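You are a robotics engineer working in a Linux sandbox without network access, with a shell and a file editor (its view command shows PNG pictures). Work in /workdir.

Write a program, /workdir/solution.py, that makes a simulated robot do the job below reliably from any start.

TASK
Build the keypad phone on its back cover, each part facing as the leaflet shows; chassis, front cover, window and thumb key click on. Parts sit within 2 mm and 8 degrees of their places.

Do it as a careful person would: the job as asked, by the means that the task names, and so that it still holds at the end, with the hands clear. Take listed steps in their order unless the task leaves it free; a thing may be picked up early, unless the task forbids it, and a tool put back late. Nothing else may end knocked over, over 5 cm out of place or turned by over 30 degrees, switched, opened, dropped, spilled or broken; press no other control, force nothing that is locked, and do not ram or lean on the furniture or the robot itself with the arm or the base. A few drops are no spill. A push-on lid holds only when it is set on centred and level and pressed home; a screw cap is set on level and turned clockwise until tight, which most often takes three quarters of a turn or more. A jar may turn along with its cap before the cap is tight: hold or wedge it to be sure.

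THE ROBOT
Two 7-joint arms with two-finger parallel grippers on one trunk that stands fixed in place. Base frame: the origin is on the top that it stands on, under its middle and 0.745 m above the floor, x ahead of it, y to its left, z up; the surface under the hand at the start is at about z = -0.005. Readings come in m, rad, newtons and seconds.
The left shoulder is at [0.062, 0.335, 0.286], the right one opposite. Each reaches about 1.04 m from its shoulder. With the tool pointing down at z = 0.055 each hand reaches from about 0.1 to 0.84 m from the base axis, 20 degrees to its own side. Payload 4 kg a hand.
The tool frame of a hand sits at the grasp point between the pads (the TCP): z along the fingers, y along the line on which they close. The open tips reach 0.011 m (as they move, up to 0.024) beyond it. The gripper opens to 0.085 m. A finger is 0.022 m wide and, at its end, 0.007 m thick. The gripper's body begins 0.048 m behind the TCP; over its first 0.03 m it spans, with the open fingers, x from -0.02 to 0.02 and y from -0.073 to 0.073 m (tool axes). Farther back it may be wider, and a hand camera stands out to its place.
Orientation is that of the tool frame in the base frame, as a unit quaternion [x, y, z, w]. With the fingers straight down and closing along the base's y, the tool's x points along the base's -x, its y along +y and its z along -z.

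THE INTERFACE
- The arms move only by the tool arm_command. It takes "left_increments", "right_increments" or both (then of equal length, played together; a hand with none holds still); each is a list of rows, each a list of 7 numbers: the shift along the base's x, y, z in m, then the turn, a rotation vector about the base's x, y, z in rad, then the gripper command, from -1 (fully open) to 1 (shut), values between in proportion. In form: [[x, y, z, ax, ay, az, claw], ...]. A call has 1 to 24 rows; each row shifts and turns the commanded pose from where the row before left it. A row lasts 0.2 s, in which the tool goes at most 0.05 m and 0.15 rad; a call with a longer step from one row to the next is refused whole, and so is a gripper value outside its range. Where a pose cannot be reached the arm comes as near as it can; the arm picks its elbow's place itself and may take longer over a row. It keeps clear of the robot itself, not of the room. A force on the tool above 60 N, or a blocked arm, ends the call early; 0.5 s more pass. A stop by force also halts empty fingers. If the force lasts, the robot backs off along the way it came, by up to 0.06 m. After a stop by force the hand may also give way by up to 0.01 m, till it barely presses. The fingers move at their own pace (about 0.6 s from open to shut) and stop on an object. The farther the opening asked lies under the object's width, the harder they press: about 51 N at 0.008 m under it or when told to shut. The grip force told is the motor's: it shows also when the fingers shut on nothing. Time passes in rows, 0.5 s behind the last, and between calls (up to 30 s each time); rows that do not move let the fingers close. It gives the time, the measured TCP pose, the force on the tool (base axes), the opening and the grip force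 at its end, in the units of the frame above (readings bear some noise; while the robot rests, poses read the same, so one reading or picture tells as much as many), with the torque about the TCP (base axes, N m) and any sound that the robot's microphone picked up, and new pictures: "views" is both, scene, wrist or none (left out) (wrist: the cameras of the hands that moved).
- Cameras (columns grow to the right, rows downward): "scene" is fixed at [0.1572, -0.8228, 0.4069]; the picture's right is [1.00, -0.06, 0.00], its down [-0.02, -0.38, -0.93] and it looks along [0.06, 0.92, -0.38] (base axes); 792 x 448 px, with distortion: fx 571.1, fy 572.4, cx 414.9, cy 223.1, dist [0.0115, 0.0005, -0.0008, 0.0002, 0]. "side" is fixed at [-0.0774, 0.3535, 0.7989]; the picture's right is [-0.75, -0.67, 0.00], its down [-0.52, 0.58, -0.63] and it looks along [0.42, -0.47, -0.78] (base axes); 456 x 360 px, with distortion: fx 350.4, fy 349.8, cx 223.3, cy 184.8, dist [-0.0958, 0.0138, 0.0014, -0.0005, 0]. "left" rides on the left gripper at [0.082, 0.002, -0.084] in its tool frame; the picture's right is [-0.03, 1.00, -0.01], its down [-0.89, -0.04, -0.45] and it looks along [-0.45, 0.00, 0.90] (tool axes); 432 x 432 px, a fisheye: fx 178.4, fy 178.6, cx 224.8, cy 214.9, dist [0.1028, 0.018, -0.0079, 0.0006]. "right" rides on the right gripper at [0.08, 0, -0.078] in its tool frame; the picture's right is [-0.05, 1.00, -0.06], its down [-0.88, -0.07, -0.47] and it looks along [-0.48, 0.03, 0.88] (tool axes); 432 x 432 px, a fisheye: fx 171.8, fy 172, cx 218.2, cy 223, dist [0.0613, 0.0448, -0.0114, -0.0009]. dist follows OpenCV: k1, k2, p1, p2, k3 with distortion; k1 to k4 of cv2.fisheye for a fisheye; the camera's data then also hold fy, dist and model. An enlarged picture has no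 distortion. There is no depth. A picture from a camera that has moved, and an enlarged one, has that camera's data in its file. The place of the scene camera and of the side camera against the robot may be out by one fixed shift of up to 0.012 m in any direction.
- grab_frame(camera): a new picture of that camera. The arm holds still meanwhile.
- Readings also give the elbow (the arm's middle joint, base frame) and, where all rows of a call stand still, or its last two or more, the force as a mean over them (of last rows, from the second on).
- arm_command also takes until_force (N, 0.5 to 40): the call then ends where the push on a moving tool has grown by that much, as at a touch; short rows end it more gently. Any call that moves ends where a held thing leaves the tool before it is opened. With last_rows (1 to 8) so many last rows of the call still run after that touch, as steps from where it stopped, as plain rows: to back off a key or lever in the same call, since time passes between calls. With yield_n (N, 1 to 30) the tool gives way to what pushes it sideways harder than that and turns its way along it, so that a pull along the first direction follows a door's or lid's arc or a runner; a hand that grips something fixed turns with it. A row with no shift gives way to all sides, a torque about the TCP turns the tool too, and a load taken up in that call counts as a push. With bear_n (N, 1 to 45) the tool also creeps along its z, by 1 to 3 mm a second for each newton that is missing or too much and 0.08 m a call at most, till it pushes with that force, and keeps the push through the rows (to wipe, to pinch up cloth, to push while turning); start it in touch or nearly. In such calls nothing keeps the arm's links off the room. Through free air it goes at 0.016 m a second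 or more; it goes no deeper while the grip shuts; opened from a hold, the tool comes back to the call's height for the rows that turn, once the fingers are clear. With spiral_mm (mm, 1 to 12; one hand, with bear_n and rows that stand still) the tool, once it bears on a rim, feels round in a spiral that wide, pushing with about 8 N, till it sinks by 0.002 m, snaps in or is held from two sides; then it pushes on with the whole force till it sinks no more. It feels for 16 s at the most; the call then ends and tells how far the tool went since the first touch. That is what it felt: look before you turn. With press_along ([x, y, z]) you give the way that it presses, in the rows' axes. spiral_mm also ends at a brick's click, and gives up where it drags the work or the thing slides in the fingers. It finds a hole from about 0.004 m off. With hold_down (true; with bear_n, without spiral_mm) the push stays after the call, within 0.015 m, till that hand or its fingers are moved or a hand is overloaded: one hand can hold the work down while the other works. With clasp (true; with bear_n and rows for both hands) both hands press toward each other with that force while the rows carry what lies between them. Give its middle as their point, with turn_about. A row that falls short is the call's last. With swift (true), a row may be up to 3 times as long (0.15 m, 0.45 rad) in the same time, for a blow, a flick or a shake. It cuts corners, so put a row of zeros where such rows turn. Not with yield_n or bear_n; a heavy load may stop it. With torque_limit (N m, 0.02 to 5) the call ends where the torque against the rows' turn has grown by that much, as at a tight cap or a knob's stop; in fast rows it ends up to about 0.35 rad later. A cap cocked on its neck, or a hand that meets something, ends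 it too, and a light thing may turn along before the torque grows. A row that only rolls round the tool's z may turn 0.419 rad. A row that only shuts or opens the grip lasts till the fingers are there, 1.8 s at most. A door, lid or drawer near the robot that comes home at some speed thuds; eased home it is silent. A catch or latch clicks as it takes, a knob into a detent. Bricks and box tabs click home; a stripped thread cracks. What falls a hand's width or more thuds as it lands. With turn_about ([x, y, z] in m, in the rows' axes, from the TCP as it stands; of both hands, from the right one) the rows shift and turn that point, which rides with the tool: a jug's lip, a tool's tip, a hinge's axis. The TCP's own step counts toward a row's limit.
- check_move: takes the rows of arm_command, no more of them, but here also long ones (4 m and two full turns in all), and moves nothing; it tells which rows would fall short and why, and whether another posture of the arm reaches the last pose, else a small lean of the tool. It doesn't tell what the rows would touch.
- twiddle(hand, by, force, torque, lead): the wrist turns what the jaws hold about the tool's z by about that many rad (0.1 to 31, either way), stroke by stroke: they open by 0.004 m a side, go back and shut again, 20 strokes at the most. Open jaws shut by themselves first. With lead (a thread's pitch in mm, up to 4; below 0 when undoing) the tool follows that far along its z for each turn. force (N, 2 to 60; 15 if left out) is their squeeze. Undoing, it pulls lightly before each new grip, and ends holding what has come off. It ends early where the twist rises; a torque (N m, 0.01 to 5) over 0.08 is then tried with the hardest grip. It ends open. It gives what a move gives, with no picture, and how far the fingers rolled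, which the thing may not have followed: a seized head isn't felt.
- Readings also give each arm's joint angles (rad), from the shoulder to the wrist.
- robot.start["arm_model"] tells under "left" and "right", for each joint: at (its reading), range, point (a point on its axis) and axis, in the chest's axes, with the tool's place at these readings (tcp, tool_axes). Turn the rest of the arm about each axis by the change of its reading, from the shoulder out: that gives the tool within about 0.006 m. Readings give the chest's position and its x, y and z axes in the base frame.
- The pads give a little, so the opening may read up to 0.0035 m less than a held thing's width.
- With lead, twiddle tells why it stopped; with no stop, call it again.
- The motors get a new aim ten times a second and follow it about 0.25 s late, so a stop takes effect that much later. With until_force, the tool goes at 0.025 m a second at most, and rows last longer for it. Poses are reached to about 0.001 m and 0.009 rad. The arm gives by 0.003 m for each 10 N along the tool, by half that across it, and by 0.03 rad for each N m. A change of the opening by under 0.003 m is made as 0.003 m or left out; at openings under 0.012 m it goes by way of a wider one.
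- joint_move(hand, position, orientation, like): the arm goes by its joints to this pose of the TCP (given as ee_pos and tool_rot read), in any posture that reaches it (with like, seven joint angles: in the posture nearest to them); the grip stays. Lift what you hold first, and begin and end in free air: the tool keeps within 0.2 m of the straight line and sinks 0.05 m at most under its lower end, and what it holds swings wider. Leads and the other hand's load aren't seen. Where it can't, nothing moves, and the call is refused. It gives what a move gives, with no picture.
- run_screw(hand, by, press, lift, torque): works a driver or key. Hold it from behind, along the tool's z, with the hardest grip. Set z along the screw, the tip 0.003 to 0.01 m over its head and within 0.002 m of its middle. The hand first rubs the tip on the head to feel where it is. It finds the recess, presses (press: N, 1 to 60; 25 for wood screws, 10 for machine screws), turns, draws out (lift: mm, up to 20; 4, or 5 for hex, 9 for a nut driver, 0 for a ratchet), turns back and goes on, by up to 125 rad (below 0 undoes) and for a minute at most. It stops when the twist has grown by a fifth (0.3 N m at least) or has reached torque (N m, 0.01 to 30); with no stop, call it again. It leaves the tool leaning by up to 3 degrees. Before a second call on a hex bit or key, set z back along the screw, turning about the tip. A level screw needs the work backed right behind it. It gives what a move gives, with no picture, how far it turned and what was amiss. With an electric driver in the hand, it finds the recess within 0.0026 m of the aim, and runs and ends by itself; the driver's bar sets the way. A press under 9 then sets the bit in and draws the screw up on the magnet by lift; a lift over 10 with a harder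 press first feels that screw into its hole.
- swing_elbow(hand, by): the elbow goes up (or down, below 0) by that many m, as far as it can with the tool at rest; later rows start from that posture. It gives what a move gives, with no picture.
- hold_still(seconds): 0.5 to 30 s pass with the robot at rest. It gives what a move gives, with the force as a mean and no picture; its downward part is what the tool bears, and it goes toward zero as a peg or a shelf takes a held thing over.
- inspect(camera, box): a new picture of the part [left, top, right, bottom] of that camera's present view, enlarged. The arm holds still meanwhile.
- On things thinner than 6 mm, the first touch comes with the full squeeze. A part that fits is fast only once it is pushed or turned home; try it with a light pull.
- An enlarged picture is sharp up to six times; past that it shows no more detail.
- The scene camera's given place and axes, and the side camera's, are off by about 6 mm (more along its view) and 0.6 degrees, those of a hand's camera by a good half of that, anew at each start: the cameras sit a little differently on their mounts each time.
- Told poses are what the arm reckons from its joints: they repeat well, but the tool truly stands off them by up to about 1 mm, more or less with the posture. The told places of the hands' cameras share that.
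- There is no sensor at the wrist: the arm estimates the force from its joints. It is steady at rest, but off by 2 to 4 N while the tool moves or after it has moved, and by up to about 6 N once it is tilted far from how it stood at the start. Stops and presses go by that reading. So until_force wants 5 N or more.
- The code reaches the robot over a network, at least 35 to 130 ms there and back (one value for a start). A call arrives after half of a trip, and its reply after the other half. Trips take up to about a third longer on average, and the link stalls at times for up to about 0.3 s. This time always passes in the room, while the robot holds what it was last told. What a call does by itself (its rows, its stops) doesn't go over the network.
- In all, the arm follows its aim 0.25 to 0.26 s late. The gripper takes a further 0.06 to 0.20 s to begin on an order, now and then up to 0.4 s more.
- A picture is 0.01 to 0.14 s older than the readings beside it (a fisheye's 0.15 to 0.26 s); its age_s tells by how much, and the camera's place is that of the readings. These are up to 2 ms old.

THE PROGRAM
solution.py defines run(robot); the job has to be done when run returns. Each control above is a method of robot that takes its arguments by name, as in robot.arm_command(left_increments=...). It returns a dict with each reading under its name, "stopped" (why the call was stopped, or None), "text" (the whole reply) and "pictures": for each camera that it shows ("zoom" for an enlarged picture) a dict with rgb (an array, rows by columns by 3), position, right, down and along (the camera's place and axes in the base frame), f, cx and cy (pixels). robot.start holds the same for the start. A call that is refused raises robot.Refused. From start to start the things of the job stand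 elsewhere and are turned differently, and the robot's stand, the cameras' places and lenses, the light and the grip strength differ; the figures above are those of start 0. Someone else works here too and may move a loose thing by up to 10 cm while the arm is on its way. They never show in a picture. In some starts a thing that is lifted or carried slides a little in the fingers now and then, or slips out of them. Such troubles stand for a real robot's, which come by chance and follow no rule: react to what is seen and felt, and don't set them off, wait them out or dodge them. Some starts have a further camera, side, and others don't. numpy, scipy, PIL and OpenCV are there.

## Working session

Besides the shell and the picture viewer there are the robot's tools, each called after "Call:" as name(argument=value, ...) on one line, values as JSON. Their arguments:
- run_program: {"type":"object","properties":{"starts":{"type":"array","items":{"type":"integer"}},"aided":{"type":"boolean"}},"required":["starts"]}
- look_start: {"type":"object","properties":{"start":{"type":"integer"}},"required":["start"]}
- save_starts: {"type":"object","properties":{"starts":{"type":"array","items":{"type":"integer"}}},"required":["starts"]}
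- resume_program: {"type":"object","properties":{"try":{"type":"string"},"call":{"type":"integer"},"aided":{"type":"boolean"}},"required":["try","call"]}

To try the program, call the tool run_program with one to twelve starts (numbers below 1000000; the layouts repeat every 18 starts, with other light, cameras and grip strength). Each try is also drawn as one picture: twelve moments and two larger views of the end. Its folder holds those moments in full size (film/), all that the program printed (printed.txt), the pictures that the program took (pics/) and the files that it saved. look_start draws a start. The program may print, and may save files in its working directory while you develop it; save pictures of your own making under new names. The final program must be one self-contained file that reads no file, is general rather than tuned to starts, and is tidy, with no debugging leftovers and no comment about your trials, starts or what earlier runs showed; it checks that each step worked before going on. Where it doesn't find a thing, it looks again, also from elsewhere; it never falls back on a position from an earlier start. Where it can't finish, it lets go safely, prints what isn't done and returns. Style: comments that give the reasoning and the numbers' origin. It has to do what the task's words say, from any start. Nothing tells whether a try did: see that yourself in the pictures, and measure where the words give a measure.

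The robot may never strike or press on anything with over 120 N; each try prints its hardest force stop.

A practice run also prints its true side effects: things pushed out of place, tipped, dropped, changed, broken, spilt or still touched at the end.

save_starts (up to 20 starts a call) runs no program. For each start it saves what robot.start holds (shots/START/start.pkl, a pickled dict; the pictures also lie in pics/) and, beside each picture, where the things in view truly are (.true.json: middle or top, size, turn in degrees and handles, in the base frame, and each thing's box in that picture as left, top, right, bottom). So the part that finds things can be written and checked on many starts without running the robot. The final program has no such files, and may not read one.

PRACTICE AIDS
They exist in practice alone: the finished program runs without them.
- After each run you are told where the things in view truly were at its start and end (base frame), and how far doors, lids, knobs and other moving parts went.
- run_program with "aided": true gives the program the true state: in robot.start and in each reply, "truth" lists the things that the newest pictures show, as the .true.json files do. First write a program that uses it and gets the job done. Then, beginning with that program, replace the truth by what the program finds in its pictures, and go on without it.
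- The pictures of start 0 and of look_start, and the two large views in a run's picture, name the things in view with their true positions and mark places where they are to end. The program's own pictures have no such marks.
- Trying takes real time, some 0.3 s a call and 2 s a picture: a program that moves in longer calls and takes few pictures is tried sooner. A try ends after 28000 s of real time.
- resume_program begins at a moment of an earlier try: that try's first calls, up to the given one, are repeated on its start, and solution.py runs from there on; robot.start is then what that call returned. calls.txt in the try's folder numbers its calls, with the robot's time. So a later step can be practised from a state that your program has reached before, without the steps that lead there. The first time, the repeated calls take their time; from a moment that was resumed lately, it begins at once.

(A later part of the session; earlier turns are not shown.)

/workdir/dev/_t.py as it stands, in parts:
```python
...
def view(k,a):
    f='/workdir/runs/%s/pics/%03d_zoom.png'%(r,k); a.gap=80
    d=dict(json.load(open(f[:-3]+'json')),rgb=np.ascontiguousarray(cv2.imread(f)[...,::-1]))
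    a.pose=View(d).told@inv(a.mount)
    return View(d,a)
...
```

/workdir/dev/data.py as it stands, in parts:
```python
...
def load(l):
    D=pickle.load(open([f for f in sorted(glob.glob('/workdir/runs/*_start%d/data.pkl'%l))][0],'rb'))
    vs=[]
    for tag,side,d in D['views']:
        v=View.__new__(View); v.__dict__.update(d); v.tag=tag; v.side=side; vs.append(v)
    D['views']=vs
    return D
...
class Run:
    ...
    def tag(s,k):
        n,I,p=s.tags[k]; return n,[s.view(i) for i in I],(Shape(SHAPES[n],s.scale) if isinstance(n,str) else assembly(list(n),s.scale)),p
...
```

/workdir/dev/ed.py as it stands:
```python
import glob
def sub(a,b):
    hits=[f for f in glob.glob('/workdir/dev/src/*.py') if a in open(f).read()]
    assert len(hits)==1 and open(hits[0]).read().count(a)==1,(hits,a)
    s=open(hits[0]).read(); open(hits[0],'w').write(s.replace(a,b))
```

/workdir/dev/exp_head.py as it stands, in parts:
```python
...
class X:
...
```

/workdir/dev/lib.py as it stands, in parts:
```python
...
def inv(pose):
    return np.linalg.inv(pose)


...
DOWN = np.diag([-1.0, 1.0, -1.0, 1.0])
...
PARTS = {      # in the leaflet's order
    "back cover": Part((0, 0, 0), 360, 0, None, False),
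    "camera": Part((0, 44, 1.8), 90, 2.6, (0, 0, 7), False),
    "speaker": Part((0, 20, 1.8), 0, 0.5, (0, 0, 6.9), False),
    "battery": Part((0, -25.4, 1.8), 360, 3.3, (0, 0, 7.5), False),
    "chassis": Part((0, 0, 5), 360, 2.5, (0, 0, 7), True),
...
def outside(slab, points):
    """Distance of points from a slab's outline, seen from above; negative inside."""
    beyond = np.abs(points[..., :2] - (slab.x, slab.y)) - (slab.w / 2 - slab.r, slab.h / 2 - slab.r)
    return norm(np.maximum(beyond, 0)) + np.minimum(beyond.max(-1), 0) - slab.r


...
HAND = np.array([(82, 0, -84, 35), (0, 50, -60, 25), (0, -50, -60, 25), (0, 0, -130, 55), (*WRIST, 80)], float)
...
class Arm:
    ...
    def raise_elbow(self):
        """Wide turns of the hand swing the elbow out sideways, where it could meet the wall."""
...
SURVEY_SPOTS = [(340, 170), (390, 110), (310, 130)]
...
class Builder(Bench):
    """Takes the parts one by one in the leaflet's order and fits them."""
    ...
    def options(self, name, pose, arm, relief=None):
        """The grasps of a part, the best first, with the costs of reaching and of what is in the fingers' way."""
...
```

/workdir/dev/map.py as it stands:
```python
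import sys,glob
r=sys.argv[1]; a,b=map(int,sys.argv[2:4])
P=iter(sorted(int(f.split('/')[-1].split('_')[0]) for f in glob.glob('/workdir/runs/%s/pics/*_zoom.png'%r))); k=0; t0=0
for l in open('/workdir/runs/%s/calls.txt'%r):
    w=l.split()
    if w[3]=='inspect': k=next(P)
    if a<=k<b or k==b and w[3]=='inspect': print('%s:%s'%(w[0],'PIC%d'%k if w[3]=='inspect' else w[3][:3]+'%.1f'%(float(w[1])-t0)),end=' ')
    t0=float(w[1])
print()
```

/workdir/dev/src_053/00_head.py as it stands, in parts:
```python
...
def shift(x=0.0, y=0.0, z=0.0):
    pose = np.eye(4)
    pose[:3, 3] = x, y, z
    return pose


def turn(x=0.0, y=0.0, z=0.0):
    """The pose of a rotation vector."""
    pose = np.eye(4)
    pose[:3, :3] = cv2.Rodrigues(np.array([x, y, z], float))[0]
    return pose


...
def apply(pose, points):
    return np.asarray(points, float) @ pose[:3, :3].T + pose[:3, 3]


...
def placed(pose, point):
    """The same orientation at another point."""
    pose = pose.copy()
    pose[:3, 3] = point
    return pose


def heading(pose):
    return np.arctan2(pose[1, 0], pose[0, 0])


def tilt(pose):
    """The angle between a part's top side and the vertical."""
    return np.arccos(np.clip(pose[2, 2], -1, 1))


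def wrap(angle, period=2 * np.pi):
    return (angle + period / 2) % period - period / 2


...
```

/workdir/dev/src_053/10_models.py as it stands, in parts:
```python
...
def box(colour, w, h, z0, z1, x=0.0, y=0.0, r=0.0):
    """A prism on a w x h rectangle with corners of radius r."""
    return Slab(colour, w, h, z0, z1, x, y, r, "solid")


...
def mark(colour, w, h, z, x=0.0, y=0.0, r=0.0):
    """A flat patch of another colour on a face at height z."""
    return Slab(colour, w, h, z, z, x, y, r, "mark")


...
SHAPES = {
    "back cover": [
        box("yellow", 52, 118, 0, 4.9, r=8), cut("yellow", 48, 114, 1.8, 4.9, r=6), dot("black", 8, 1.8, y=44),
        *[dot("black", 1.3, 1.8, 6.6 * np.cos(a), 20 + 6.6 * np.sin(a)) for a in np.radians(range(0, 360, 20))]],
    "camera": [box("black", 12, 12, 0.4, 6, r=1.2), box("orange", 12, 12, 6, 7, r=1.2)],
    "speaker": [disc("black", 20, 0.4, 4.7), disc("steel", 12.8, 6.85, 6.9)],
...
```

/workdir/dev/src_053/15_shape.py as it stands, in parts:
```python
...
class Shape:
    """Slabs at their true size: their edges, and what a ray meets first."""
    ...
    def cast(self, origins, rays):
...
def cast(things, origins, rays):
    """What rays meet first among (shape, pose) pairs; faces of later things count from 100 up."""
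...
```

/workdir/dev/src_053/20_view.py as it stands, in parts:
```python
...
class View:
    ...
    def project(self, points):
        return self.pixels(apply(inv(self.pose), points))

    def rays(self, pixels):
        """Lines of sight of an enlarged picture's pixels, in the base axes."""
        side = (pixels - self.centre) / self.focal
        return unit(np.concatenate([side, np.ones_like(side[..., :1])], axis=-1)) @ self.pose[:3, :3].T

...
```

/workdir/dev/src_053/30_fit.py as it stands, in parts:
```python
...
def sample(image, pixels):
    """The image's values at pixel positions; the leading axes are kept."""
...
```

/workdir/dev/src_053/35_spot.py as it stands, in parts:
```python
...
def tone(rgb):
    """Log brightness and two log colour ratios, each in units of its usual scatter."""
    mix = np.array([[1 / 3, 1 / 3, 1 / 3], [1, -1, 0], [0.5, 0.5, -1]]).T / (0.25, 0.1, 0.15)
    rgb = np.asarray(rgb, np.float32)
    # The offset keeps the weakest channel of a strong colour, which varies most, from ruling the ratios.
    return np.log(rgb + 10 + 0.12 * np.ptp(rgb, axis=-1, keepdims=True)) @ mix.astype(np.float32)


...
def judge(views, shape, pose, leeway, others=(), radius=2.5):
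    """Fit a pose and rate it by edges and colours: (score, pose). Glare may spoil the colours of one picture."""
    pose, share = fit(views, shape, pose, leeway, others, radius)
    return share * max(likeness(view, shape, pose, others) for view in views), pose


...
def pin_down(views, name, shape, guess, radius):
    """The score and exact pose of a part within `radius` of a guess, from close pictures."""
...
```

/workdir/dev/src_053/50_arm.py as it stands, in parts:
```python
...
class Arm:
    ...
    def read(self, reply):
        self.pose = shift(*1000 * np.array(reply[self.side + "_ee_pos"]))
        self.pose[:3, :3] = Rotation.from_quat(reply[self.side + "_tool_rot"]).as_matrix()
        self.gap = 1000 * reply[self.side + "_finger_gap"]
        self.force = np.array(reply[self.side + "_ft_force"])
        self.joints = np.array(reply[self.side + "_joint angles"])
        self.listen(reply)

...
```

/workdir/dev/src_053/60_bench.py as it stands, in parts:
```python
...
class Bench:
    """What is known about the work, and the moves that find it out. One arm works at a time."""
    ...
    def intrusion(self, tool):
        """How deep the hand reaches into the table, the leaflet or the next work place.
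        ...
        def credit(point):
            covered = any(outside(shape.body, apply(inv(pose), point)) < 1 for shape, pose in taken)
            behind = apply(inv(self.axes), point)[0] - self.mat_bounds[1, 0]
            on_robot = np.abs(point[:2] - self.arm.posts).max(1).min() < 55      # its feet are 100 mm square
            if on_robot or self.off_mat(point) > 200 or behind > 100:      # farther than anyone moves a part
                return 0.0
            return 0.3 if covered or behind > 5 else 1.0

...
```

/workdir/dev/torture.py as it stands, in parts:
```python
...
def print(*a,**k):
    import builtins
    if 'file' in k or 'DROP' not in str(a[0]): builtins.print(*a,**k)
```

View /tmp/m.png

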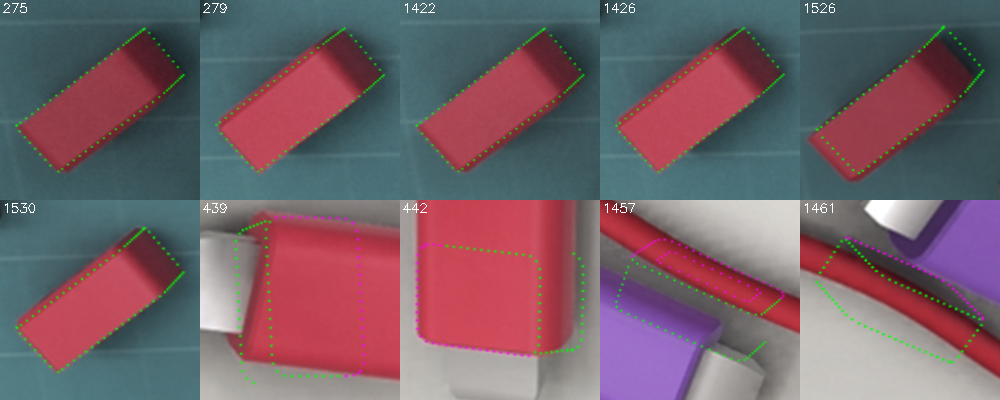

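```bash
cd /workdir && cat > dev/_t2.py <<'EOF'
from data import *
keep,scale,pose=pickle.load(open('/tmp/W1053.pkl','rb'))
for z0,z1,r,w,h in ((.4,6,1.5,14,9),(0,6,1.5,14,9),(0,6,.8,14,9),(0,6,.3,14,9),(0,6,2.2,14,9),(0,6.3,1.5,14,9)):
    sh=Shape([box('red',w,h,z0,z1,r=r),mark('black',10,4,z1)],scale)
    print(z0,z1,r,*['%.2f %s'%(lambda s,p:(s,apply(p,sh.middle)))(*judge(W,sh,p,[2,2,2,.003,.003,.08])) for W,p in list(keep.values())[:3]])
EOF
dev/py dev/_t2.py; sed -n '/^class Shape/,/^def /p' dev/src/15_shape.py; sed -n '/^class Edges/,/^def /p' dev/src/30_fit.py
```

```text
0.4 6 1.5 0.32 [ 408.86 -210.31    6.59] 0.33 [ 409.24 -209.83    6.46] 0.37 [ 409.51 -210.34    6.98]
0 6 1.5 0.49 [ 409.18 -210.08    6.6 ] 0.51 [ 409.27 -209.82    6.49] 0.49 [ 409.56 -210.32    6.99]
0 6 0.8 0.46 [ 409.18 -210.08    6.01] 0.46 [ 409.28 -209.82    5.96] 0.42 [ 409.56 -210.31    6.43]
0 6 0.3 0.44 [ 409.46 -210.44    6.66] 0.46 [ 409.55 -210.18    6.5 ] 0.43 [ 409.59 -210.34    6.16]
0 6 2.2 0.52 [ 409.16 -210.07    6.85] 0.52 [ 409.26 -209.81    6.77] 0.51 [ 409.55 -210.33    7.28]
0 6.3 1.5 0.33 [ 409.18 -210.07    6.54] 0.34 [ 409.28 -209.8     6.42] 0.41 [ 409.16 -209.75    5.52]
class Shape:
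    """Slabs at their true size: their edges, and what a ray meets first."""

    def __init__(self, slabs, scale=1.0):
        self.slabs = [Slab(s.colour, *(scale * np.array(s[1:-1], float)), s.kind) for s in slabs]
        self.body = self.slabs[0]
        self.height = max(s.z1 for s in self.slabs)
        self.radius = np.hypot(self.body.w / 2 - self.body.r, self.body.h / 2 - self.body.r) + self.body.r
        self.middle = np.array([self.body.x, self.body.y, self.height / 2])
        self.round = self.body.r > 0.49 * self.body.w
        self.small = self.radius < 15
        rims = []
        for slab in self.slabs:
            points, normals = outline(slab)
            for z, cap in ((slab.z1, 1), (slab.z0, -1))[:1 if slab.kind == "mark" else 2]:
                cap = cap if slab.kind == "solid" else 0
                rims.append(np.c_[points + (0, 0, z), normals, np.cross(normals, UP), np.full(len(points), cap)])
        if self.small and not self.round:      # it may lie on its side, where its corners make half of the outline
            for x, y, z in itertools.product((-1, 1), (-1, 1), np.arange(1, self.height - 0.5, 0.7)):
                corner = np.array([x, y]) * (np.array([self.body.w, self.body.h]) / 2 - 0.2 * self.body.r)
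                rims.append([[*corner, z, x, y, 0, *UP, 0]])
        rims = np.concatenate(rims)
        self.points, self.normals, self.tangents, self.caps = rims[:, :3], rims[:, 3:6], rims[:, 6:9], rims[:, 9]

    @staticmethod
    def span(slab, origins, rays):
        """Where rays enter and leave a slab, and whether they do so by its sides."""
        count = 4 if slab.r == 0 else 8 if slab.r < 1.6 else 32
        angles = np.arange(count) * 2 * np.pi / count
        sides = np.stack([np.cos(angles), np.sin(angles), 0 * angles], axis=1)
        reach = np.abs(sides) @ (slab.w / 2 - slab.r, slab.h / 2 - slab.r, 0) + slab.r + sides @ (slab.x, slab.y, 0)
        planes = np.vstack([sides, (0, 0, 1), (0, 0, -1)]).T
        rate = rays @ planes
        rate[rate == 0] = 1e-12
        depth = (np.r_[reach, slab.z1, -slab.z0] - origins @ planes) / rate
        entries, exits = np.where(rate < 0, depth, -np.inf), np.where(rate > 0, depth, np.inf)
        near, far = entries.max(1), exits.min(1)
        miss = near >= far
        near[miss] = far[miss] = np.inf
        return near, far, entries.argmax(1) < count, exits.argmin(1) < count

    def cast(self, origins, rays):
        spans = {i: self.span(s, origins, rays) for i, s in enumerate(self.slabs) if s.kind != "mark"}
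        depth, face = np.full(len(rays), np.inf), np.full(len(rays), -1)
        upright = np.zeros(len(rays), bool)
        for i, (near, far, near_side, far_side) in spans.items():
            at, side = (near, near_side) if self.slabs[i].kind == "solid" else (far, far_side)
            filled = np.zeros(len(rays), bool)
            for j, (start, end, _, _) in spans.items():
                filled[(start < at + 0.01) & (at + 0.01 < end)] = self.slabs[j].kind == "solid"
            first = filled & (at < depth)
            depth[first], face[first], upright[first] = at[first], i, side[first]
        flat = np.flatnonzero((face >= 0) & ~upright)
        spots = np.broadcast_to(origins, rays.shape)[flat] + rays[flat] * depth[flat, None]
        for i, slab in enumerate(self.slabs):
            if slab.kind == "mark":
                face[flat[(np.abs(spots[:, 2] - slab.z1) < 0.6) & (outside(slab, spots) < 0)]] = i
        materials = np.array([MATERIALS.index(s.colour) for s in self.slabs] + [GROUND])
        return Hits(depth, materials[face], upright, face)


def cast(things, origins, rays):
class Edges:
    """The edges of a posed shape that one picture should show."""

    def __init__(self, view, shape, pose, others=()):
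        self.view, self.middle = view, apply(pose, shape.middle)
        eye = view.pose[:3, 3]
        sight = apply(inv(pose), eye) - shape.points
        pixels = view.project(apply(pose, shape.points))
        facing = (shape.caps * sight[:, 2] >= 0) | ((sight * shape.normals).sum(1) > 0)
        keep = facing & view.covers(pixels, 4)
        points, pixels = shape.points[keep], pixels[keep]
        along = unit(view.project(apply(pose, points + 0.1 * shape.tangents[keep])) - pixels)
        across = along[:, ::-1] * (1, -1)
        self.zoom = view.focal[0] / max(apply(inv(view.pose), self.middle)[2], 30)      # px per mm

        # A ray 0.25 mm to either side tells what lies there and whether something is in front.
        things = [(shape, pose), *others]
        before, after = (cast(things, eye, view.rays(pixels + k * self.zoom * across)) for k in (-0.25, 0.25))
        nearest = np.minimum(before.depth, after.depth) - norm(apply(pose, points) - eye)
        step = paint(after) - paint(before)
        keep = (np.abs(nearest) < 1.5) & (norm(step) > 1) & (before.material != UNSEEN) & (after.material != UNSEEN)
        self.points, self.pixels, self.across = points[keep], pixels[keep], across[keep]
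        self.step = unit(step[keep])
        # A crease between faces of one colour shows only by shading, and an edge
        # at a side face lies in shadow or mirrors the mat: both count for less.
        sided = np.where(before.depth < after.depth, before.upright, after.upright) & (
            np.abs(np.minimum(before.depth, 1e4) - np.minimum(after.depth, 1e4)) > 1.5)
        self.trust = np.where(before.material == after.material, 0.4, np.where(sided, 0.5, 1.0))[keep]

    def sweep(self, radius):
        """A function of a shift in pixels, worth up to `radius` mm: how well the edges then meet the picture's."""
        shrink = min(1.0, 2.5 / self.zoom)      # 0.4 mm a pixel forgives a slightly wrong shape
        image = cv2.resize(self.view.rgb, None, fx=shrink, fy=shrink, interpolation=cv2.INTER_AREA)
        image = cv2.GaussianBlur(image.astype(np.float32), (0, 0), 1.0)
        reach = int(radius * self.zoom * shrink) + 1
        slopes = np.concatenate([cv2.Sobel(image, -1, *order) / 8 for order in ((1, 0), (0, 1))], axis=2)
        slopes /= (norm(slopes) + 0.04 * (image.mean(2) + 30))[..., None]
        slopes = np.pad(slopes, ((reach, reach + 2), (reach, reach + 2), (0, 0)))
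        votes = np.zeros((2 * reach + 1,) * 2, np.float32)
        spots = np.round((self.pixels + 0.5) * shrink - 0.5).astype(int)
        for (u, v), across, step, trust in zip(spots, self.across, self.step, self.trust):
            expected = np.outer(across, trust * step).astype(np.float32).ravel()
            votes += slopes[v:v + 2 * reach + 1, u:u + 2 * reach + 1] @ expected
        return lambda moved: sample(votes / max(self.trust.sum(), 1), moved * shrink + reach)

    def search(self, radius):
        """Find the four likeliest steps in the picture within `radius` mm across each edge point."""
        reach = int(radius * self.zoom) + 6
        offsets = np.arange(-reach, reach + 1.0)
        lines = self.pixels[:, None] + offsets[:, None] * self.across[:, None]
        along = (self.across[:, ::-1] * (1, -1))[:, None]
        image = self.view.rgb.astype(np.float32)
        profile = sum(sample(image, lines + k * along) for k in (-1.5, -0.5, 0.5, 1.5)) / 4
        smooth_difference = np.array([[-0.1, -0.4, -0.5, 0, 0.5, 0.4, 0.1]])
        slope = cv2.filter2D(profile, -1, smooth_difference, borderType=cv2.BORDER_REPLICATE)
        size = norm(slope)
        contrast = size / (profile.mean(2) + 30)
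        agreement = np.clip((unit(slope) * self.step[:, None]).sum(2) + 0.3, 0, 1)
        weight = contrast ** 2 / (contrast ** 2 + 0.15 ** 2) * (0.3 + 0.7 * agreement)
        left, middle, right = size[:, :-2], size[:, 1:-1], size[:, 2:]
        weight = weight[:, 1:-1] * ((middle >= left) & (middle > right))
        offsets = offsets[1:-1] + 0.5 * (left - right) / np.minimum(left + right - 2 * middle, -1e-6)
        best = np.argsort(-weight, axis=1)[:, :4]
        self.offsets, self.weights = (np.take_along_axis(a, best, 1) for a in (offsets, weight))
        self.offsets = np.clip(self.offsets, -reach, reach)
        return self

    def travel(self, local):
        """How many pixels each edge point moves across itself when the shape stands at `local`."""
        return ((self.view.pixels(apply(local, self.points)) - self.pixels) * self.across).sum(1)


def settle(edges, place, start, spread, firmness, blur, seeds):
```

```bash
cd /workdir; cat > dev/_t3.py <<'EOF'
from data import *
import re,collections
from multiprocessing import Pool
def overlap(view,shape,pose):
    pixels=view.project(apply(pose,shape.points)); low,high=pixels.min(0),pixels.max(0); m=.3*(high-low).max()
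    pixels=np.stack(np.meshgrid(*np.linspace(low-m,high+m,60).T),axis=-1).reshape(-1,2)
    hits=cast([(shape,pose)],view.pose[:3,3],view.rays(pixels))
    t=tone(sample(view.rgb,pixels))[:,1]; red=t>3.5; inside=hits.face>=0
    return (red&inside).sum()/max(red.sum(),1)
def one(d):
    R=Run(d.split('/')[-1]); out=[]; L=open(d+'/log.txt').read().split('\n')
    for i,l in enumerate(L):
        m=re.match(r' look (earpiece|camera|speaker) .*\] (0\.\d\d) .*#(\d+)',l)
        if not m or float(m[2])<.2: continue
        name,V,sh,p=R.tag(int(m[3]))
        if p is None: continue
        got=any(x.startswith('  grip') for x in itertools.takewhile(lambda x: not x.startswith((' look','TROUBLE')),L[i+1:]))
        sc=[]
        for z0 in (.4,.2,0):
            sl=[SHAPES[name][0]._replace(z0=z0),*SHAPES[name][1:]]; s,q=judge(V,Shape(sl,R.scale),p,[2,2,2,.003,.003,.08]); sc.append(s)
        out.append((name,tilt(p)>.9,got,*sc,min(overlap(v,sh,p) for v in V)))
    return out
if __name__=='__main__':
    ds=[d for d in sorted(glob.glob('/workdir/runs/0*')) if int(d.split('/')[-1][:3])>=17 and glob.glob(d+'/meta.pkl')]
    S=collections.defaultdict(list)
    for o in Pool(2).map(one,ds):
        for r in o: S[r[:3]].append(r[3:])
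    for n,v in sorted(S.items()):
        a=np.array(v); print(n[0],'tumbled' if n[1] else 'upright','gripped' if n[2] else 'not',len(v),'min',a.min(0),'med',np.median(a,0),'max',a.max(0))
EOF
dev/py dev/_t3.py
python3 - <<'EOF'
s=open('/workdir/dev/_t.py').read().split("shape=Shape(SHAPES['earpiece']")[0]
s+='''
from _t3 import overlap
from multiprocessing import Pool
shape=Shape([SHAPES['earpiece'][0]._replace(z0=0),SHAPES['earpiece'][1]],scale)
P=[('l',275,279),('l',407,411),('l',1415,1418),('r',1526,1530),('r',312,316),('r',321,325),('r',328,335),('r',338,341),('l',366,372),('r',439,442),('r',448,454),('l',480,484),('l',521,527),('l',534,541),('l',548,553),('l',594,598),('l',620,624),('l',628,632),('l',635,643),('l',742,747),('l',750,754),('l',775,779),('r',1169,1173),('r',1250,1254),('r',1258,1262),('r',1282,1285),('r',1444,1448),('r',1457,1461)]
def one(x):
    W=[view(k,A[x[0]]) for k in x[1:]]
    pts=[]
    for v in W:
        e=v.pose[:3,3]; d=v.rays(np.array([[216.,216]]))[0]; pts.append(e+d*(6-e[2])/d[2])
    pt=np.mean(pts,0); s,p=pin_down(W,'earpiece',shape,shift(*pt-shape.middle),shape.radius+25)
    return '%d %s %.2f ov %.2f %.2f z%.0f t%.0f'%(x[1],np.round(apply(p,shape.middle)[:2]),s,*[overlap(v,shape,p) for v in W],apply(p,shape.middle)[2],np.degrees(tilt(p)))
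cv2.setNumThreads(1)
for x in P: print(one(x),end=' | ')
'''
open('/workdir/dev/_t4.py','w').write(s)
EOF
dev/py dev/_t4.py | tail -1
```

```text
camera upright not 30 min [0.2 0.2 0.2 0. ] med [0.5  0.5  0.49 0.51] max [0.82 0.81 0.81 1.  ]
camera upright gripped 99 min [0.5  0.51 0.5  0.  ] med [0.66 0.65 0.64 1.  ] max [0.8  0.8  0.78 1.  ]
camera tumbled not 75 min [0.19 0.2  0.19 0.  ] med [0.32 0.32 0.31 0.  ] max [0.78 0.76 0.71 1.  ]
camera tumbled gripped 24 min [0.29 0.27 0.25 0.  ] med [0.69 0.7  0.66 1.  ] max [0.76 0.75 0.73 1.  ]
earpiece upright not 2 min [0.59 0.59 0.59 0.91] med [0.63 0.62 0.61 0.95] max [0.67 0.65 0.63 0.99]
earpiece upright gripped 56 min [0.53 0.53 0.52 0.9 ] med [0.72 0.71 0.7  0.99] max [0.86 0.84 0.82 1.  ]
earpiece tumbled not 2 min [0.64 0.62 0.6  0.72] med [0.68 0.65 0.63 0.85] max [0.71 0.68 0.65 0.99]
earpiece tumbled gripped 9 min [0.4  0.42 0.54 0.92] med [0.64 0.67 0.64 0.98] max [0.82 0.8  0.76 1.  ]
speaker upright not 35 min [0.2 0.2 0.2 0. ] med [0.71 0.71 0.7  0.  ] max [0.87 0.86 0.84 0.29]
speaker upright gripped 117 min [0.31 0.32 0.32 0.  ] med [0.8  0.79 0.78 0.  ] max [0.9  0.89 0.88 0.1 ]
speaker tumbled not 5 min [0.26 0.26 0.25 0.  ] med [0.34 0.31 0.31 0.  ] max [0.74 0.74 0.72 0.  ]
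speaker tumbled gripped 4 min [0.36 0.33 0.32 0.  ] med [0.72 0.72 0.71 0.  ] max [0.79 0.79 0.78 0.  ]
275 [ 409. -210.] 0.49 ov 0.98 0.98 z7 t90 | 407 [ 409. -210.] 0.47 ov 0.98 0.98 z7 t90 | 1415 [ 410. -210.] 0.44 ov 0.99 1.00 z6 t90 | 1526 [ 410. -210.] 0.49 ov 1.00 0.99 z7 t90 | 312 [197. 365.] 0.33 ov 0.74 0.58 z10 t104 | 321 [189. 424.] 0.24 ov 0.58 0.52 z3 t90 | 328 [195. 396.] 0.26 ov 0.54 0.56 z-1 t68 | 338 [153. 350.] 0.25 ov 0.49 0.47 z8 t178 | 366 [155. 334.] 0.21 ov 0.50 0.24 z-5 t93 | 439 [152. 350.] 0.24 ov 0.49 0.48 z8 t180 | 448 [160. 338.] 0.27 ov 0.47 0.40 z5 t87 | 480 [ 373. -294.] 0.33 ov 0.98 0.93 z19 t83 | 521 [196. 388.] 0.32 ov 0.55 0.56 z-7 t94 | 534 [197. 398.] 0.28 ov 0.53 0.38 z21 t91 | 548 [156. 340.] 0.27 ov 0.50 0.49 z3 t180 | 594 [509.   4.] 0.11 ov 0.60 0.00 z-9 t0 | 620 [ 260. -297.] 0.19 ov 0.71 0.74 z8 t102 | 628 [195. 399.] 0.27 ov 0.54 0.51 z-3 t84 | 635 [191. 429.] 0.25 ov 0.44 0.50 z3 t91 | 742 [434. 369.] 0.11 ov 0.00 0.43 z13 t90 | 750 [443. 350.] 0.29 ov 0.40 0.46 z17 t59 | 775 [448. 367.] 0.23 ov 0.56 0.54 z8 t87 | 1169 [ 372. -295.] 0.24 ov 0.98 1.00 z17 t84 | 1250 [197. 365.] 0.32 ov 0.77 0.58 z9 t104 | 1258 [201. 365.] 0.36 ov 0.70 0.70 z4 t132 | 1282 [194. 390.] 0.25 ov 0.39 0.54 z-4 t115 | 1444 [189. 419.] 0.20 ov 0.58 0.48 z3 t90 | 1457 [196. 388.] 0.25 ov 0.53 0.56 z-1 t113 | 
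```

```bash
cd /workdir && python3 - <<'EOF'
s=open('/workdir/dev/_t.py').read().split("shape=Shape(SHAPES['earpiece']")[0]
s+='''
import types
b=Bench(types.SimpleNamespace(start=pickle.load(open('/workdir/shots/1053/start.pkl','rb')))); b.arm=A['l']
b.axes=placed(turn(z=wrap(heading(pose)+np.pi/2,np.pi)),pose[:3,3]); b.mat_bounds=np.array([(-105,-280),(126,280.)])
print([(k,int(b.intrusion(view(k,A['l']).tool))) for k in (652,661,742,747,750,754,759,775,779,784,788,797,801,831)])
out=[]
for d in sorted(glob.glob('/workdir/runs/0*/meta.pkl')):
    r=d.split('/')[-2]
    if int(r[:3])<28: continue
    R=Run(r); ph=list(R.phones.values())[0]; b.axes=placed(turn(z=wrap(heading(ph)+np.pi/2,np.pi)),ph[:3,3]); b.mat_bounds=R.mat_bounds
    m=0
    for v in R.views:
        b.arm.opening=v['gap']; m=max(m,b.intrusion(v['tool']))
    out.append('%s:%d'%(r[9:],m))
print(*out)
'''
open('/workdir/dev/_t4.py','w').write(s)
EOF
dev/py dev/_t4.py | tail -2; python3 dev/map.py 053_start1053 735 806
```

```text
[(652, 0), (661, 0), (742, 0), (747, 0), (750, 0), (754, 0), (759, 0), (775, 0), (779, 0), (784, 0), (788, 0), (797, 0), (801, 0), (831, 0)]
21:0 25:3 29:0 31:0 32:4 36:0 37:0 40:0 42:0 44:0 45:2 48:0 102:1 118:0 120:0 128:0 129:0 159:0 177:0 179:0 102:0 129:0 138:0 40:0 102:0 104:0 106:0 110:0 115:0 117:2 1038:0 1039:0 58:0 61:0
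683:PIC735 684:che0.1 685:arm2.4 686:PIC738 687:che2.9 688:arm5.3 689:arm3.0 690:PIC742 691:swi1.2 692:che0.1 693:arm5.3 694:arm3.4 695:PIC747 696:che3.0 697:arm2.8 698:PIC750 699:che0.1 700:arm5.3 701:arm5.4 702:PIC754 703:swi4.2 704:che0.1 705:arm5.3 706:arm5.2 707:PIC759 708:swi1.4 709:che0.1 710:arm2.4 711:PIC764 712:che3.1 713:arm2.4 714:PIC767 715:che0.0 716:arm5.4 717:arm2.4 718:PIC771 719:che3.1 720:arm5.5 721:arm1.6 722:PIC775 723:che0.2 724:arm5.3 725:arm5.4 726:PIC779 727:swi4.4 728:che0.0 729:arm5.4 730:arm5.2 731:PIC784 732:che0.1 733:arm5.3 734:arm5.2 735:PIC788 736:che0.2 737:arm5.5 738:swi1.3 739:che0.2 740:arm6.1 741:arm5.4 742:arm2.9 743:PIC797 744:che0.1 745:arm5.4 746:arm5.3 747:PIC801 748:che2.6 749:arm5.5 750:arm5.4 751:arm2.2 752:PIC806 
```

```bash
cd /workdir && cat dev/exp_head.py > solution.py; cat >> solution.py <<'EOF'
def run(robot):
    x=X(robot,[]); print(robot.start['left_tool_rot'])
EOF
```

```text
(no output)
```

Call:
resume_program(try="053_start1053", call=737)

```text
start 1053: the program ran to its end; ended at 1316 s after 0 calls; force stops 1, the hardest at 70 N; side effects: none; picture: runs/055_start1053/film.png
truly, at the start (base frame, m): phone battery middle [0.417, 0.017, 0.013], turned -78.0 degrees; loudspeaker middle [0.362, 0.13, 0.005], turned -66.0 degrees; camera module middle [0.4, 0.143, 0.013], turned -87.0 degrees; buzzer motor middle [0.374, -0.234, 0.005], turned -84.0 degrees; earpiece middle [0.41, -0.21, 0.006], turned -52.0 degrees; main board middle [0.303, -0.214, 0.012], turned -86.0 degrees; screen module middle [0.28, -0.292, 0.011], turned -92.0 degrees; keypad middle [0.359, -0.284, 0.014], turned -87.0 degrees; chassis middle [0.301, 0.06, 0.009], turned -94.0 degrees; front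 cover middle [0.284, 0.248, 0.003], turned -80.0 degrees; screen window middle [0.273, -0.365, 0.01], turned -90.0 degrees; thumb key middle [0.406, -0.301, 0.004], turned 107.0 degrees; keypad phone leaflet middle [0.57, -0.104, 0.121], turned -85.0 degrees; back cover middle [0.325, -0.1, 0.006], turned -87.0 degrees; green round plug middle [0.311, 0.342, 0.003], turned -177.0 degrees; blue small plug middle [0.261, 0.361, 0.002], turned 128.0 degrees
truly, at the end (base frame, m): phone battery middle [0.299, -0.102, 0.008], turned -86.0 degrees; loudspeaker middle [0.345, -0.099, 0.007], turned -61.0 degrees; camera module middle [0.369, -0.096, 0.007], turned -86.0 degrees; buzzer motor middle [0.374, -0.234, 0.005], turned -84.0 degrees; earpiece middle [0.41, -0.21, 0.006], turned -52.0 degrees; main board middle [0.303, -0.214, 0.012], turned -86.0 degrees; screen module middle [0.28, -0.292, 0.011], turned -92.0 degrees; keypad middle [0.359, -0.284, 0.014], turned -87.0 degrees; chassis middle [0.325, -0.1, 0.014], turned -86.0 degrees; front cover middle [0.284, 0.248, 0.003], turned -80.0 degrees; screen window middle [0.273, -0.365, 0.01], turned -90.0 degrees; thumb key middle [0.406, -0.301, 0.004], turned 107.0 degrees; green round plug middle [0.311, 0.342, 0.003], turned -177.0 degrees; yellow round plug middle [0.277, 0.431, 0.003], turned -177.0 degrees; blue small plug middle [0.261, 0.361, 0.002], turned 128.0 degrees; purple small plug middle [0.179, 0.435, 0.002], turned -176.0 degrees
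start [412.  364.9  68.1] [-1.3 -1.2  1.1] 22.7 0.0  stopped in row 22 (left hand): the force on the tool passed its limit at 70 N (the readings are from after the stop); the commanded pose is now the measured one
left z axis [ 28.  -1. -96.] y axis [  5. 100.   1.] [0.258, 0.471, 0.522, 2.431, -1.541, 0.284, -1.407]
[0.025, 0.99, 0.001, 0.141]
```

```bash
cd /workdir && cat > dev/_e.py <<'EOF'
from ed import sub
sub('''box("red", 14, 9, 0.4, 6, r=1.5)''','''box("red", 14, 9, 0, 6, r=1.5)''')
sub('''    return score > (0.42 if shape.small and name != "earpiece" else 0.32)''','''    return score > (0.41 if shape.small else 0.32)''')
sub('''        allowed = max(self.intrusion(arm.aim), self.intrusion(goal)) + 2
''','''        # A goal may use up the 12 mm by which the leaflet and the rack are drawn too near, but no more.
        allowed = max(self.intrusion(arm.aim), min(self.intrusion(goal), 10)) + 2
''')
sub('''        def credit(point):
            covered = any(outside(shape.body, apply(inv(pose), point)) < 1 for shape, pose in taken)
            behind = apply(inv(self.axes), point)[0] - self.mat_bounds[1, 0]
''','''        def credit(name, point):
            covered = any(outside(shape.body, apply(inv(pose), point)) < 1 for shape, pose in taken)
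            behind, beside = apply(inv(self.axes), point)[:2] - self.mat_bounds[1]
''')
sub('''                return 0.0
            return 0.3 if covered or behind > 5 else 1.0
''','''                return 0.0
            if beside > 90 and name not in ("chassis", "front cover"):      # the next work place's plugs and cables
                return 0.0
            return 0.3 if covered or behind > 5 else 1.0
''')
sub('''credit(apply(pose, shape.middle))''','''credit(name, apply(pose, shape.middle))''')
EOF
grep -c 'min(self.intrusion(goal), 10)' dev/src/60_bench.py; dev/py dev/_e.py && cat dev/src/*.py > dev/lib.py
cat > dev/_t5.py <<'EOF'
from data import *
import types
st=pickle.load(open('/workdir/shots/1053/start.pkl','rb'))
seen=set()
for f in sorted(glob.glob('/tmp/bench/[0-9]*.pkl')):
    B=pickle.load(open(f,'rb')); L=int(f.split('/')[-1][:-4])%18
    if L in seen: continue
    seen.add(L)
    b=Builder(types.SimpleNamespace(start=st)); b.arm=b.arms[0]; ph=B['phone']; b.phones={a:ph for a in b.arms}; b.scale=B['scale']; b.shapes={n:Shape(s,b.scale) for n,s in SHAPES.items()}
    b.axes=placed(turn(z=wrap(heading(ph)+np.pi/2,np.pi)),ph[:3,3]); b.mat_bounds=B['bounds']; out=[]; bes=[]
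    for n in list(PARTS)[1:]:
        p,y,t=B['truth'][n]; pose=shift(*p)@turn(z=np.radians(y))@shift(*-b.shapes[n].middle)
        g=min((b.options(n,pose,a)[0] for a in b.arms),key=lambda g:g.cost); b.arm.opening=g.width+8
        out.append((round(b.intrusion(shift(z=20)@g.tool)),n))
        if n not in('chassis','front cover'): bes.append((round((apply(inv(b.axes),p)[:2]-b.mat_bounds[1])[1]),n))
    print(L,max(out),max(bes),np.round(b.mat_bounds[1]),end=' | ')
EOF
dev/py dev/_t5.py
```

```text
0
12 (0, 'window') (-33, 'camera') [130. 271.] | 10 (0, 'window') (-34, 'camera') [126. 269.] | 2 (0, 'window') (-34, 'camera') [120. 261.] | 3 (0, 'window') (-34, 'thumb key') [126. 267.] | 15 (0, 'window') (-32, 'camera') [127. 265.] | 17 (0, 'window') (-32, 'buzzer') [120. 257.] | 0 (0, 'window') (-36, 'camera') [131. 277.] | 1 (0, 'window') (-36, 'camera') [127. 274.] | 5 (0, 'window') (-36, 'camera') [125. 271.] | 6 (0, 'window') (-37, 'camera') [132. 286.] | 7 (0, 'window') (-94, 'camera') [117. 254.] | 8 (0, 'window') (-38, 'camera') [131. 289.] | 11 (0, 'window') (-37, 'camera') [129. 282.] | 13 (0, 'window') (-35, 'camera') [129. 273.] | 14 (0, 'window') (-35, 'camera') [123. 268.] | 16 (0, 'window') (-32, 'camera') [122. 264.] | 4 (0, 'window') (-35, 'camera') [130. 280.] | 9 (0, 'window') (-37, 'camera') [126. 275.] | 
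```

```bash
cd /workdir && cat > dev/_e.py <<'EOF'
from ed import sub
sub('''        # A goal may use up the 12 mm by which the leaflet and the rack are drawn too near, but no more.
        allowed = max(self.intrusion(arm.aim), min(self.intrusion(goal), 10)) + 2
''','''        allowed = max(self.intrusion(arm.aim), self.intrusion(goal)) + 2
''')
sub('''        arm = self.arm
        arm.raise_elbow()
''','''        arm = self.arm
        # The leaflet is narrower than the mat, so a part seen beside it can be fetched. The rack has a 15 mm margin.
        if self.intrusion(goal, with_leaflet=False) > 10:
            return False
        arm.raise_elbow()
''')
sub('''    def intrusion(self, tool):''','''    def intrusion(self, tool, with_leaflet=True):''')
sub('''        return max(0, (np.maximum(leaflet, rack) + balls[:, 3]).max(), (balls[:, 3] - up)[:len(HAND)].max())
''','''        depths = np.maximum(leaflet, rack) if with_leaflet else rack
        return max(0, (depths + balls[:, 3]).max(), (balls[:, 3] - up)[:len(HAND)].max())
''')
EOF
dev/py dev/_e.py && cat dev/src/*.py > dev/lib.py; grep -n "self.axes = \|mat_bounds = " dev/src/*.py
cat > dev/_t6.py <<'EOF'
from data import *
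import types
st=pickle.load(open('/workdir/shots/1053/start.pkl','rb')); seen=set()
def sv(b): return max(round(b.intrusion(shift(x,s*y,330)@turn(y=.15)@DOWN,False)) for x,y in SURVEY_SPOTS for s in(1,-1))
for f in sorted(glob.glob('/tmp/bench/[0-9]*.pkl')):
    L=int(f.split('/')[-1][:-4])%18
    if L in seen: continue
    seen.add(L); B=pickle.load(open(f,'rb'))
    b=Builder(types.SimpleNamespace(start=st)); b.arm=b.arms[0]; ph=B['phone']; s0=sv(b)
    b.axes=placed(turn(z=wrap(heading(ph)+np.pi/2,np.pi)),ph[:3,3]); s1=sv(b); b.mat_bounds=B['bounds']
    print(L,s0,s1,sv(b),end=' | ')
EOF
dev/py dev/_t6.py
```

```text
dev/src/60_bench.py:30:        self.axes = np.eye(4)          # on the mat under the phone, x toward the leaflet
dev/src/60_bench.py:31:        self.mat_bounds = np.array([(-100, -260), (120, 260)])      # in those axes; on the safe side until seen
dev/src/60_bench.py:165:        self.axes = placed(turn(z=wrap(heading(guess) + np.pi / 2, np.pi)), guess[:3, 3])
dev/src/60_bench.py:183:        self.axes = placed(turn(z=wrap(heading(pose) + np.pi / 2, np.pi)), pose[:3, 3])
dev/src/60_bench.py:224:            self.mat_bounds = np.percentile(mat, (0.2, 99.8), axis=0)
12 0 0 0 | 10 0 0 0 | 2 0 0 0 | 3 0 0 0 | 15 0 0 0 | 17 0 0 0 | 0 0 0 0 | 1 0 0 0 | 5 0 0 0 | 6 0 0 0 | 7 0 0 0 | 8 0 0 0 | 11 0 0 0 | 13 0 0 0 | 14 0 0 0 | 16 0 0 0 | 4 0 0 0 | 9 0 0 0 | 
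```

```bash
cd /workdir && python3 dev/final.py solution.py && cp solution.py dev/final_056.py && cp -r dev/src dev/src_056; diff dev/final_053.py solution.py
```

```text
once ['run']
undefined set()
attr never read set()
1900 lines
134c134
<     "earpiece": [box("red", 14, 9, 0.4, 6, r=1.5), mark("black", 10, 4, 6)],
---
>     "earpiece": [box("red", 14, 9, 0, 6, r=1.5), mark("black", 10, 4, 6)],
753c753
<     return score > (0.42 if shape.small and name != "earpiece" else 0.32)
---
>     return score > (0.41 if shape.small else 0.32)
1225c1225
<     def intrusion(self, tool):
---
>     def intrusion(self, tool, with_leaflet=True):
1235c1235,1236
<         return max(0, (np.maximum(leaflet, rack) + balls[:, 3]).max(), (balls[:, 3] - up)[:len(HAND)].max())
---
>         depths = np.maximum(leaflet, rack) if with_leaflet else rack
>         return max(0, (depths + balls[:, 3]).max(), (balls[:, 3] - up)[:len(HAND)].max())
1244a1246,1248
>         # The leaflet is narrower than the mat, so a part seen beside it can be fetched. The rack has a 15 mm margin.
>         if self.intrusion(goal, with_leaflet=False) > 10:
>             return False
1388c1392
<         def credit(point):
---
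>         def credit(name, point):
1390c1394
<             behind = apply(inv(self.axes), point)[0] - self.mat_bounds[1, 0]
---
>             behind, beside = apply(inv(self.axes), point)[:2] - self.mat_bounds[1]
1393a1398,1399
>             if beside > 90 and name not in ("chassis", "front cover"):      # the next work place's plugs and cables
>                 return 0.0
1398c1404
<             found = [(score * credit(apply(pose, shape.middle)), pose)
---
>             found = [(score * credit(name, apply(pose, shape.middle)), pose)
```

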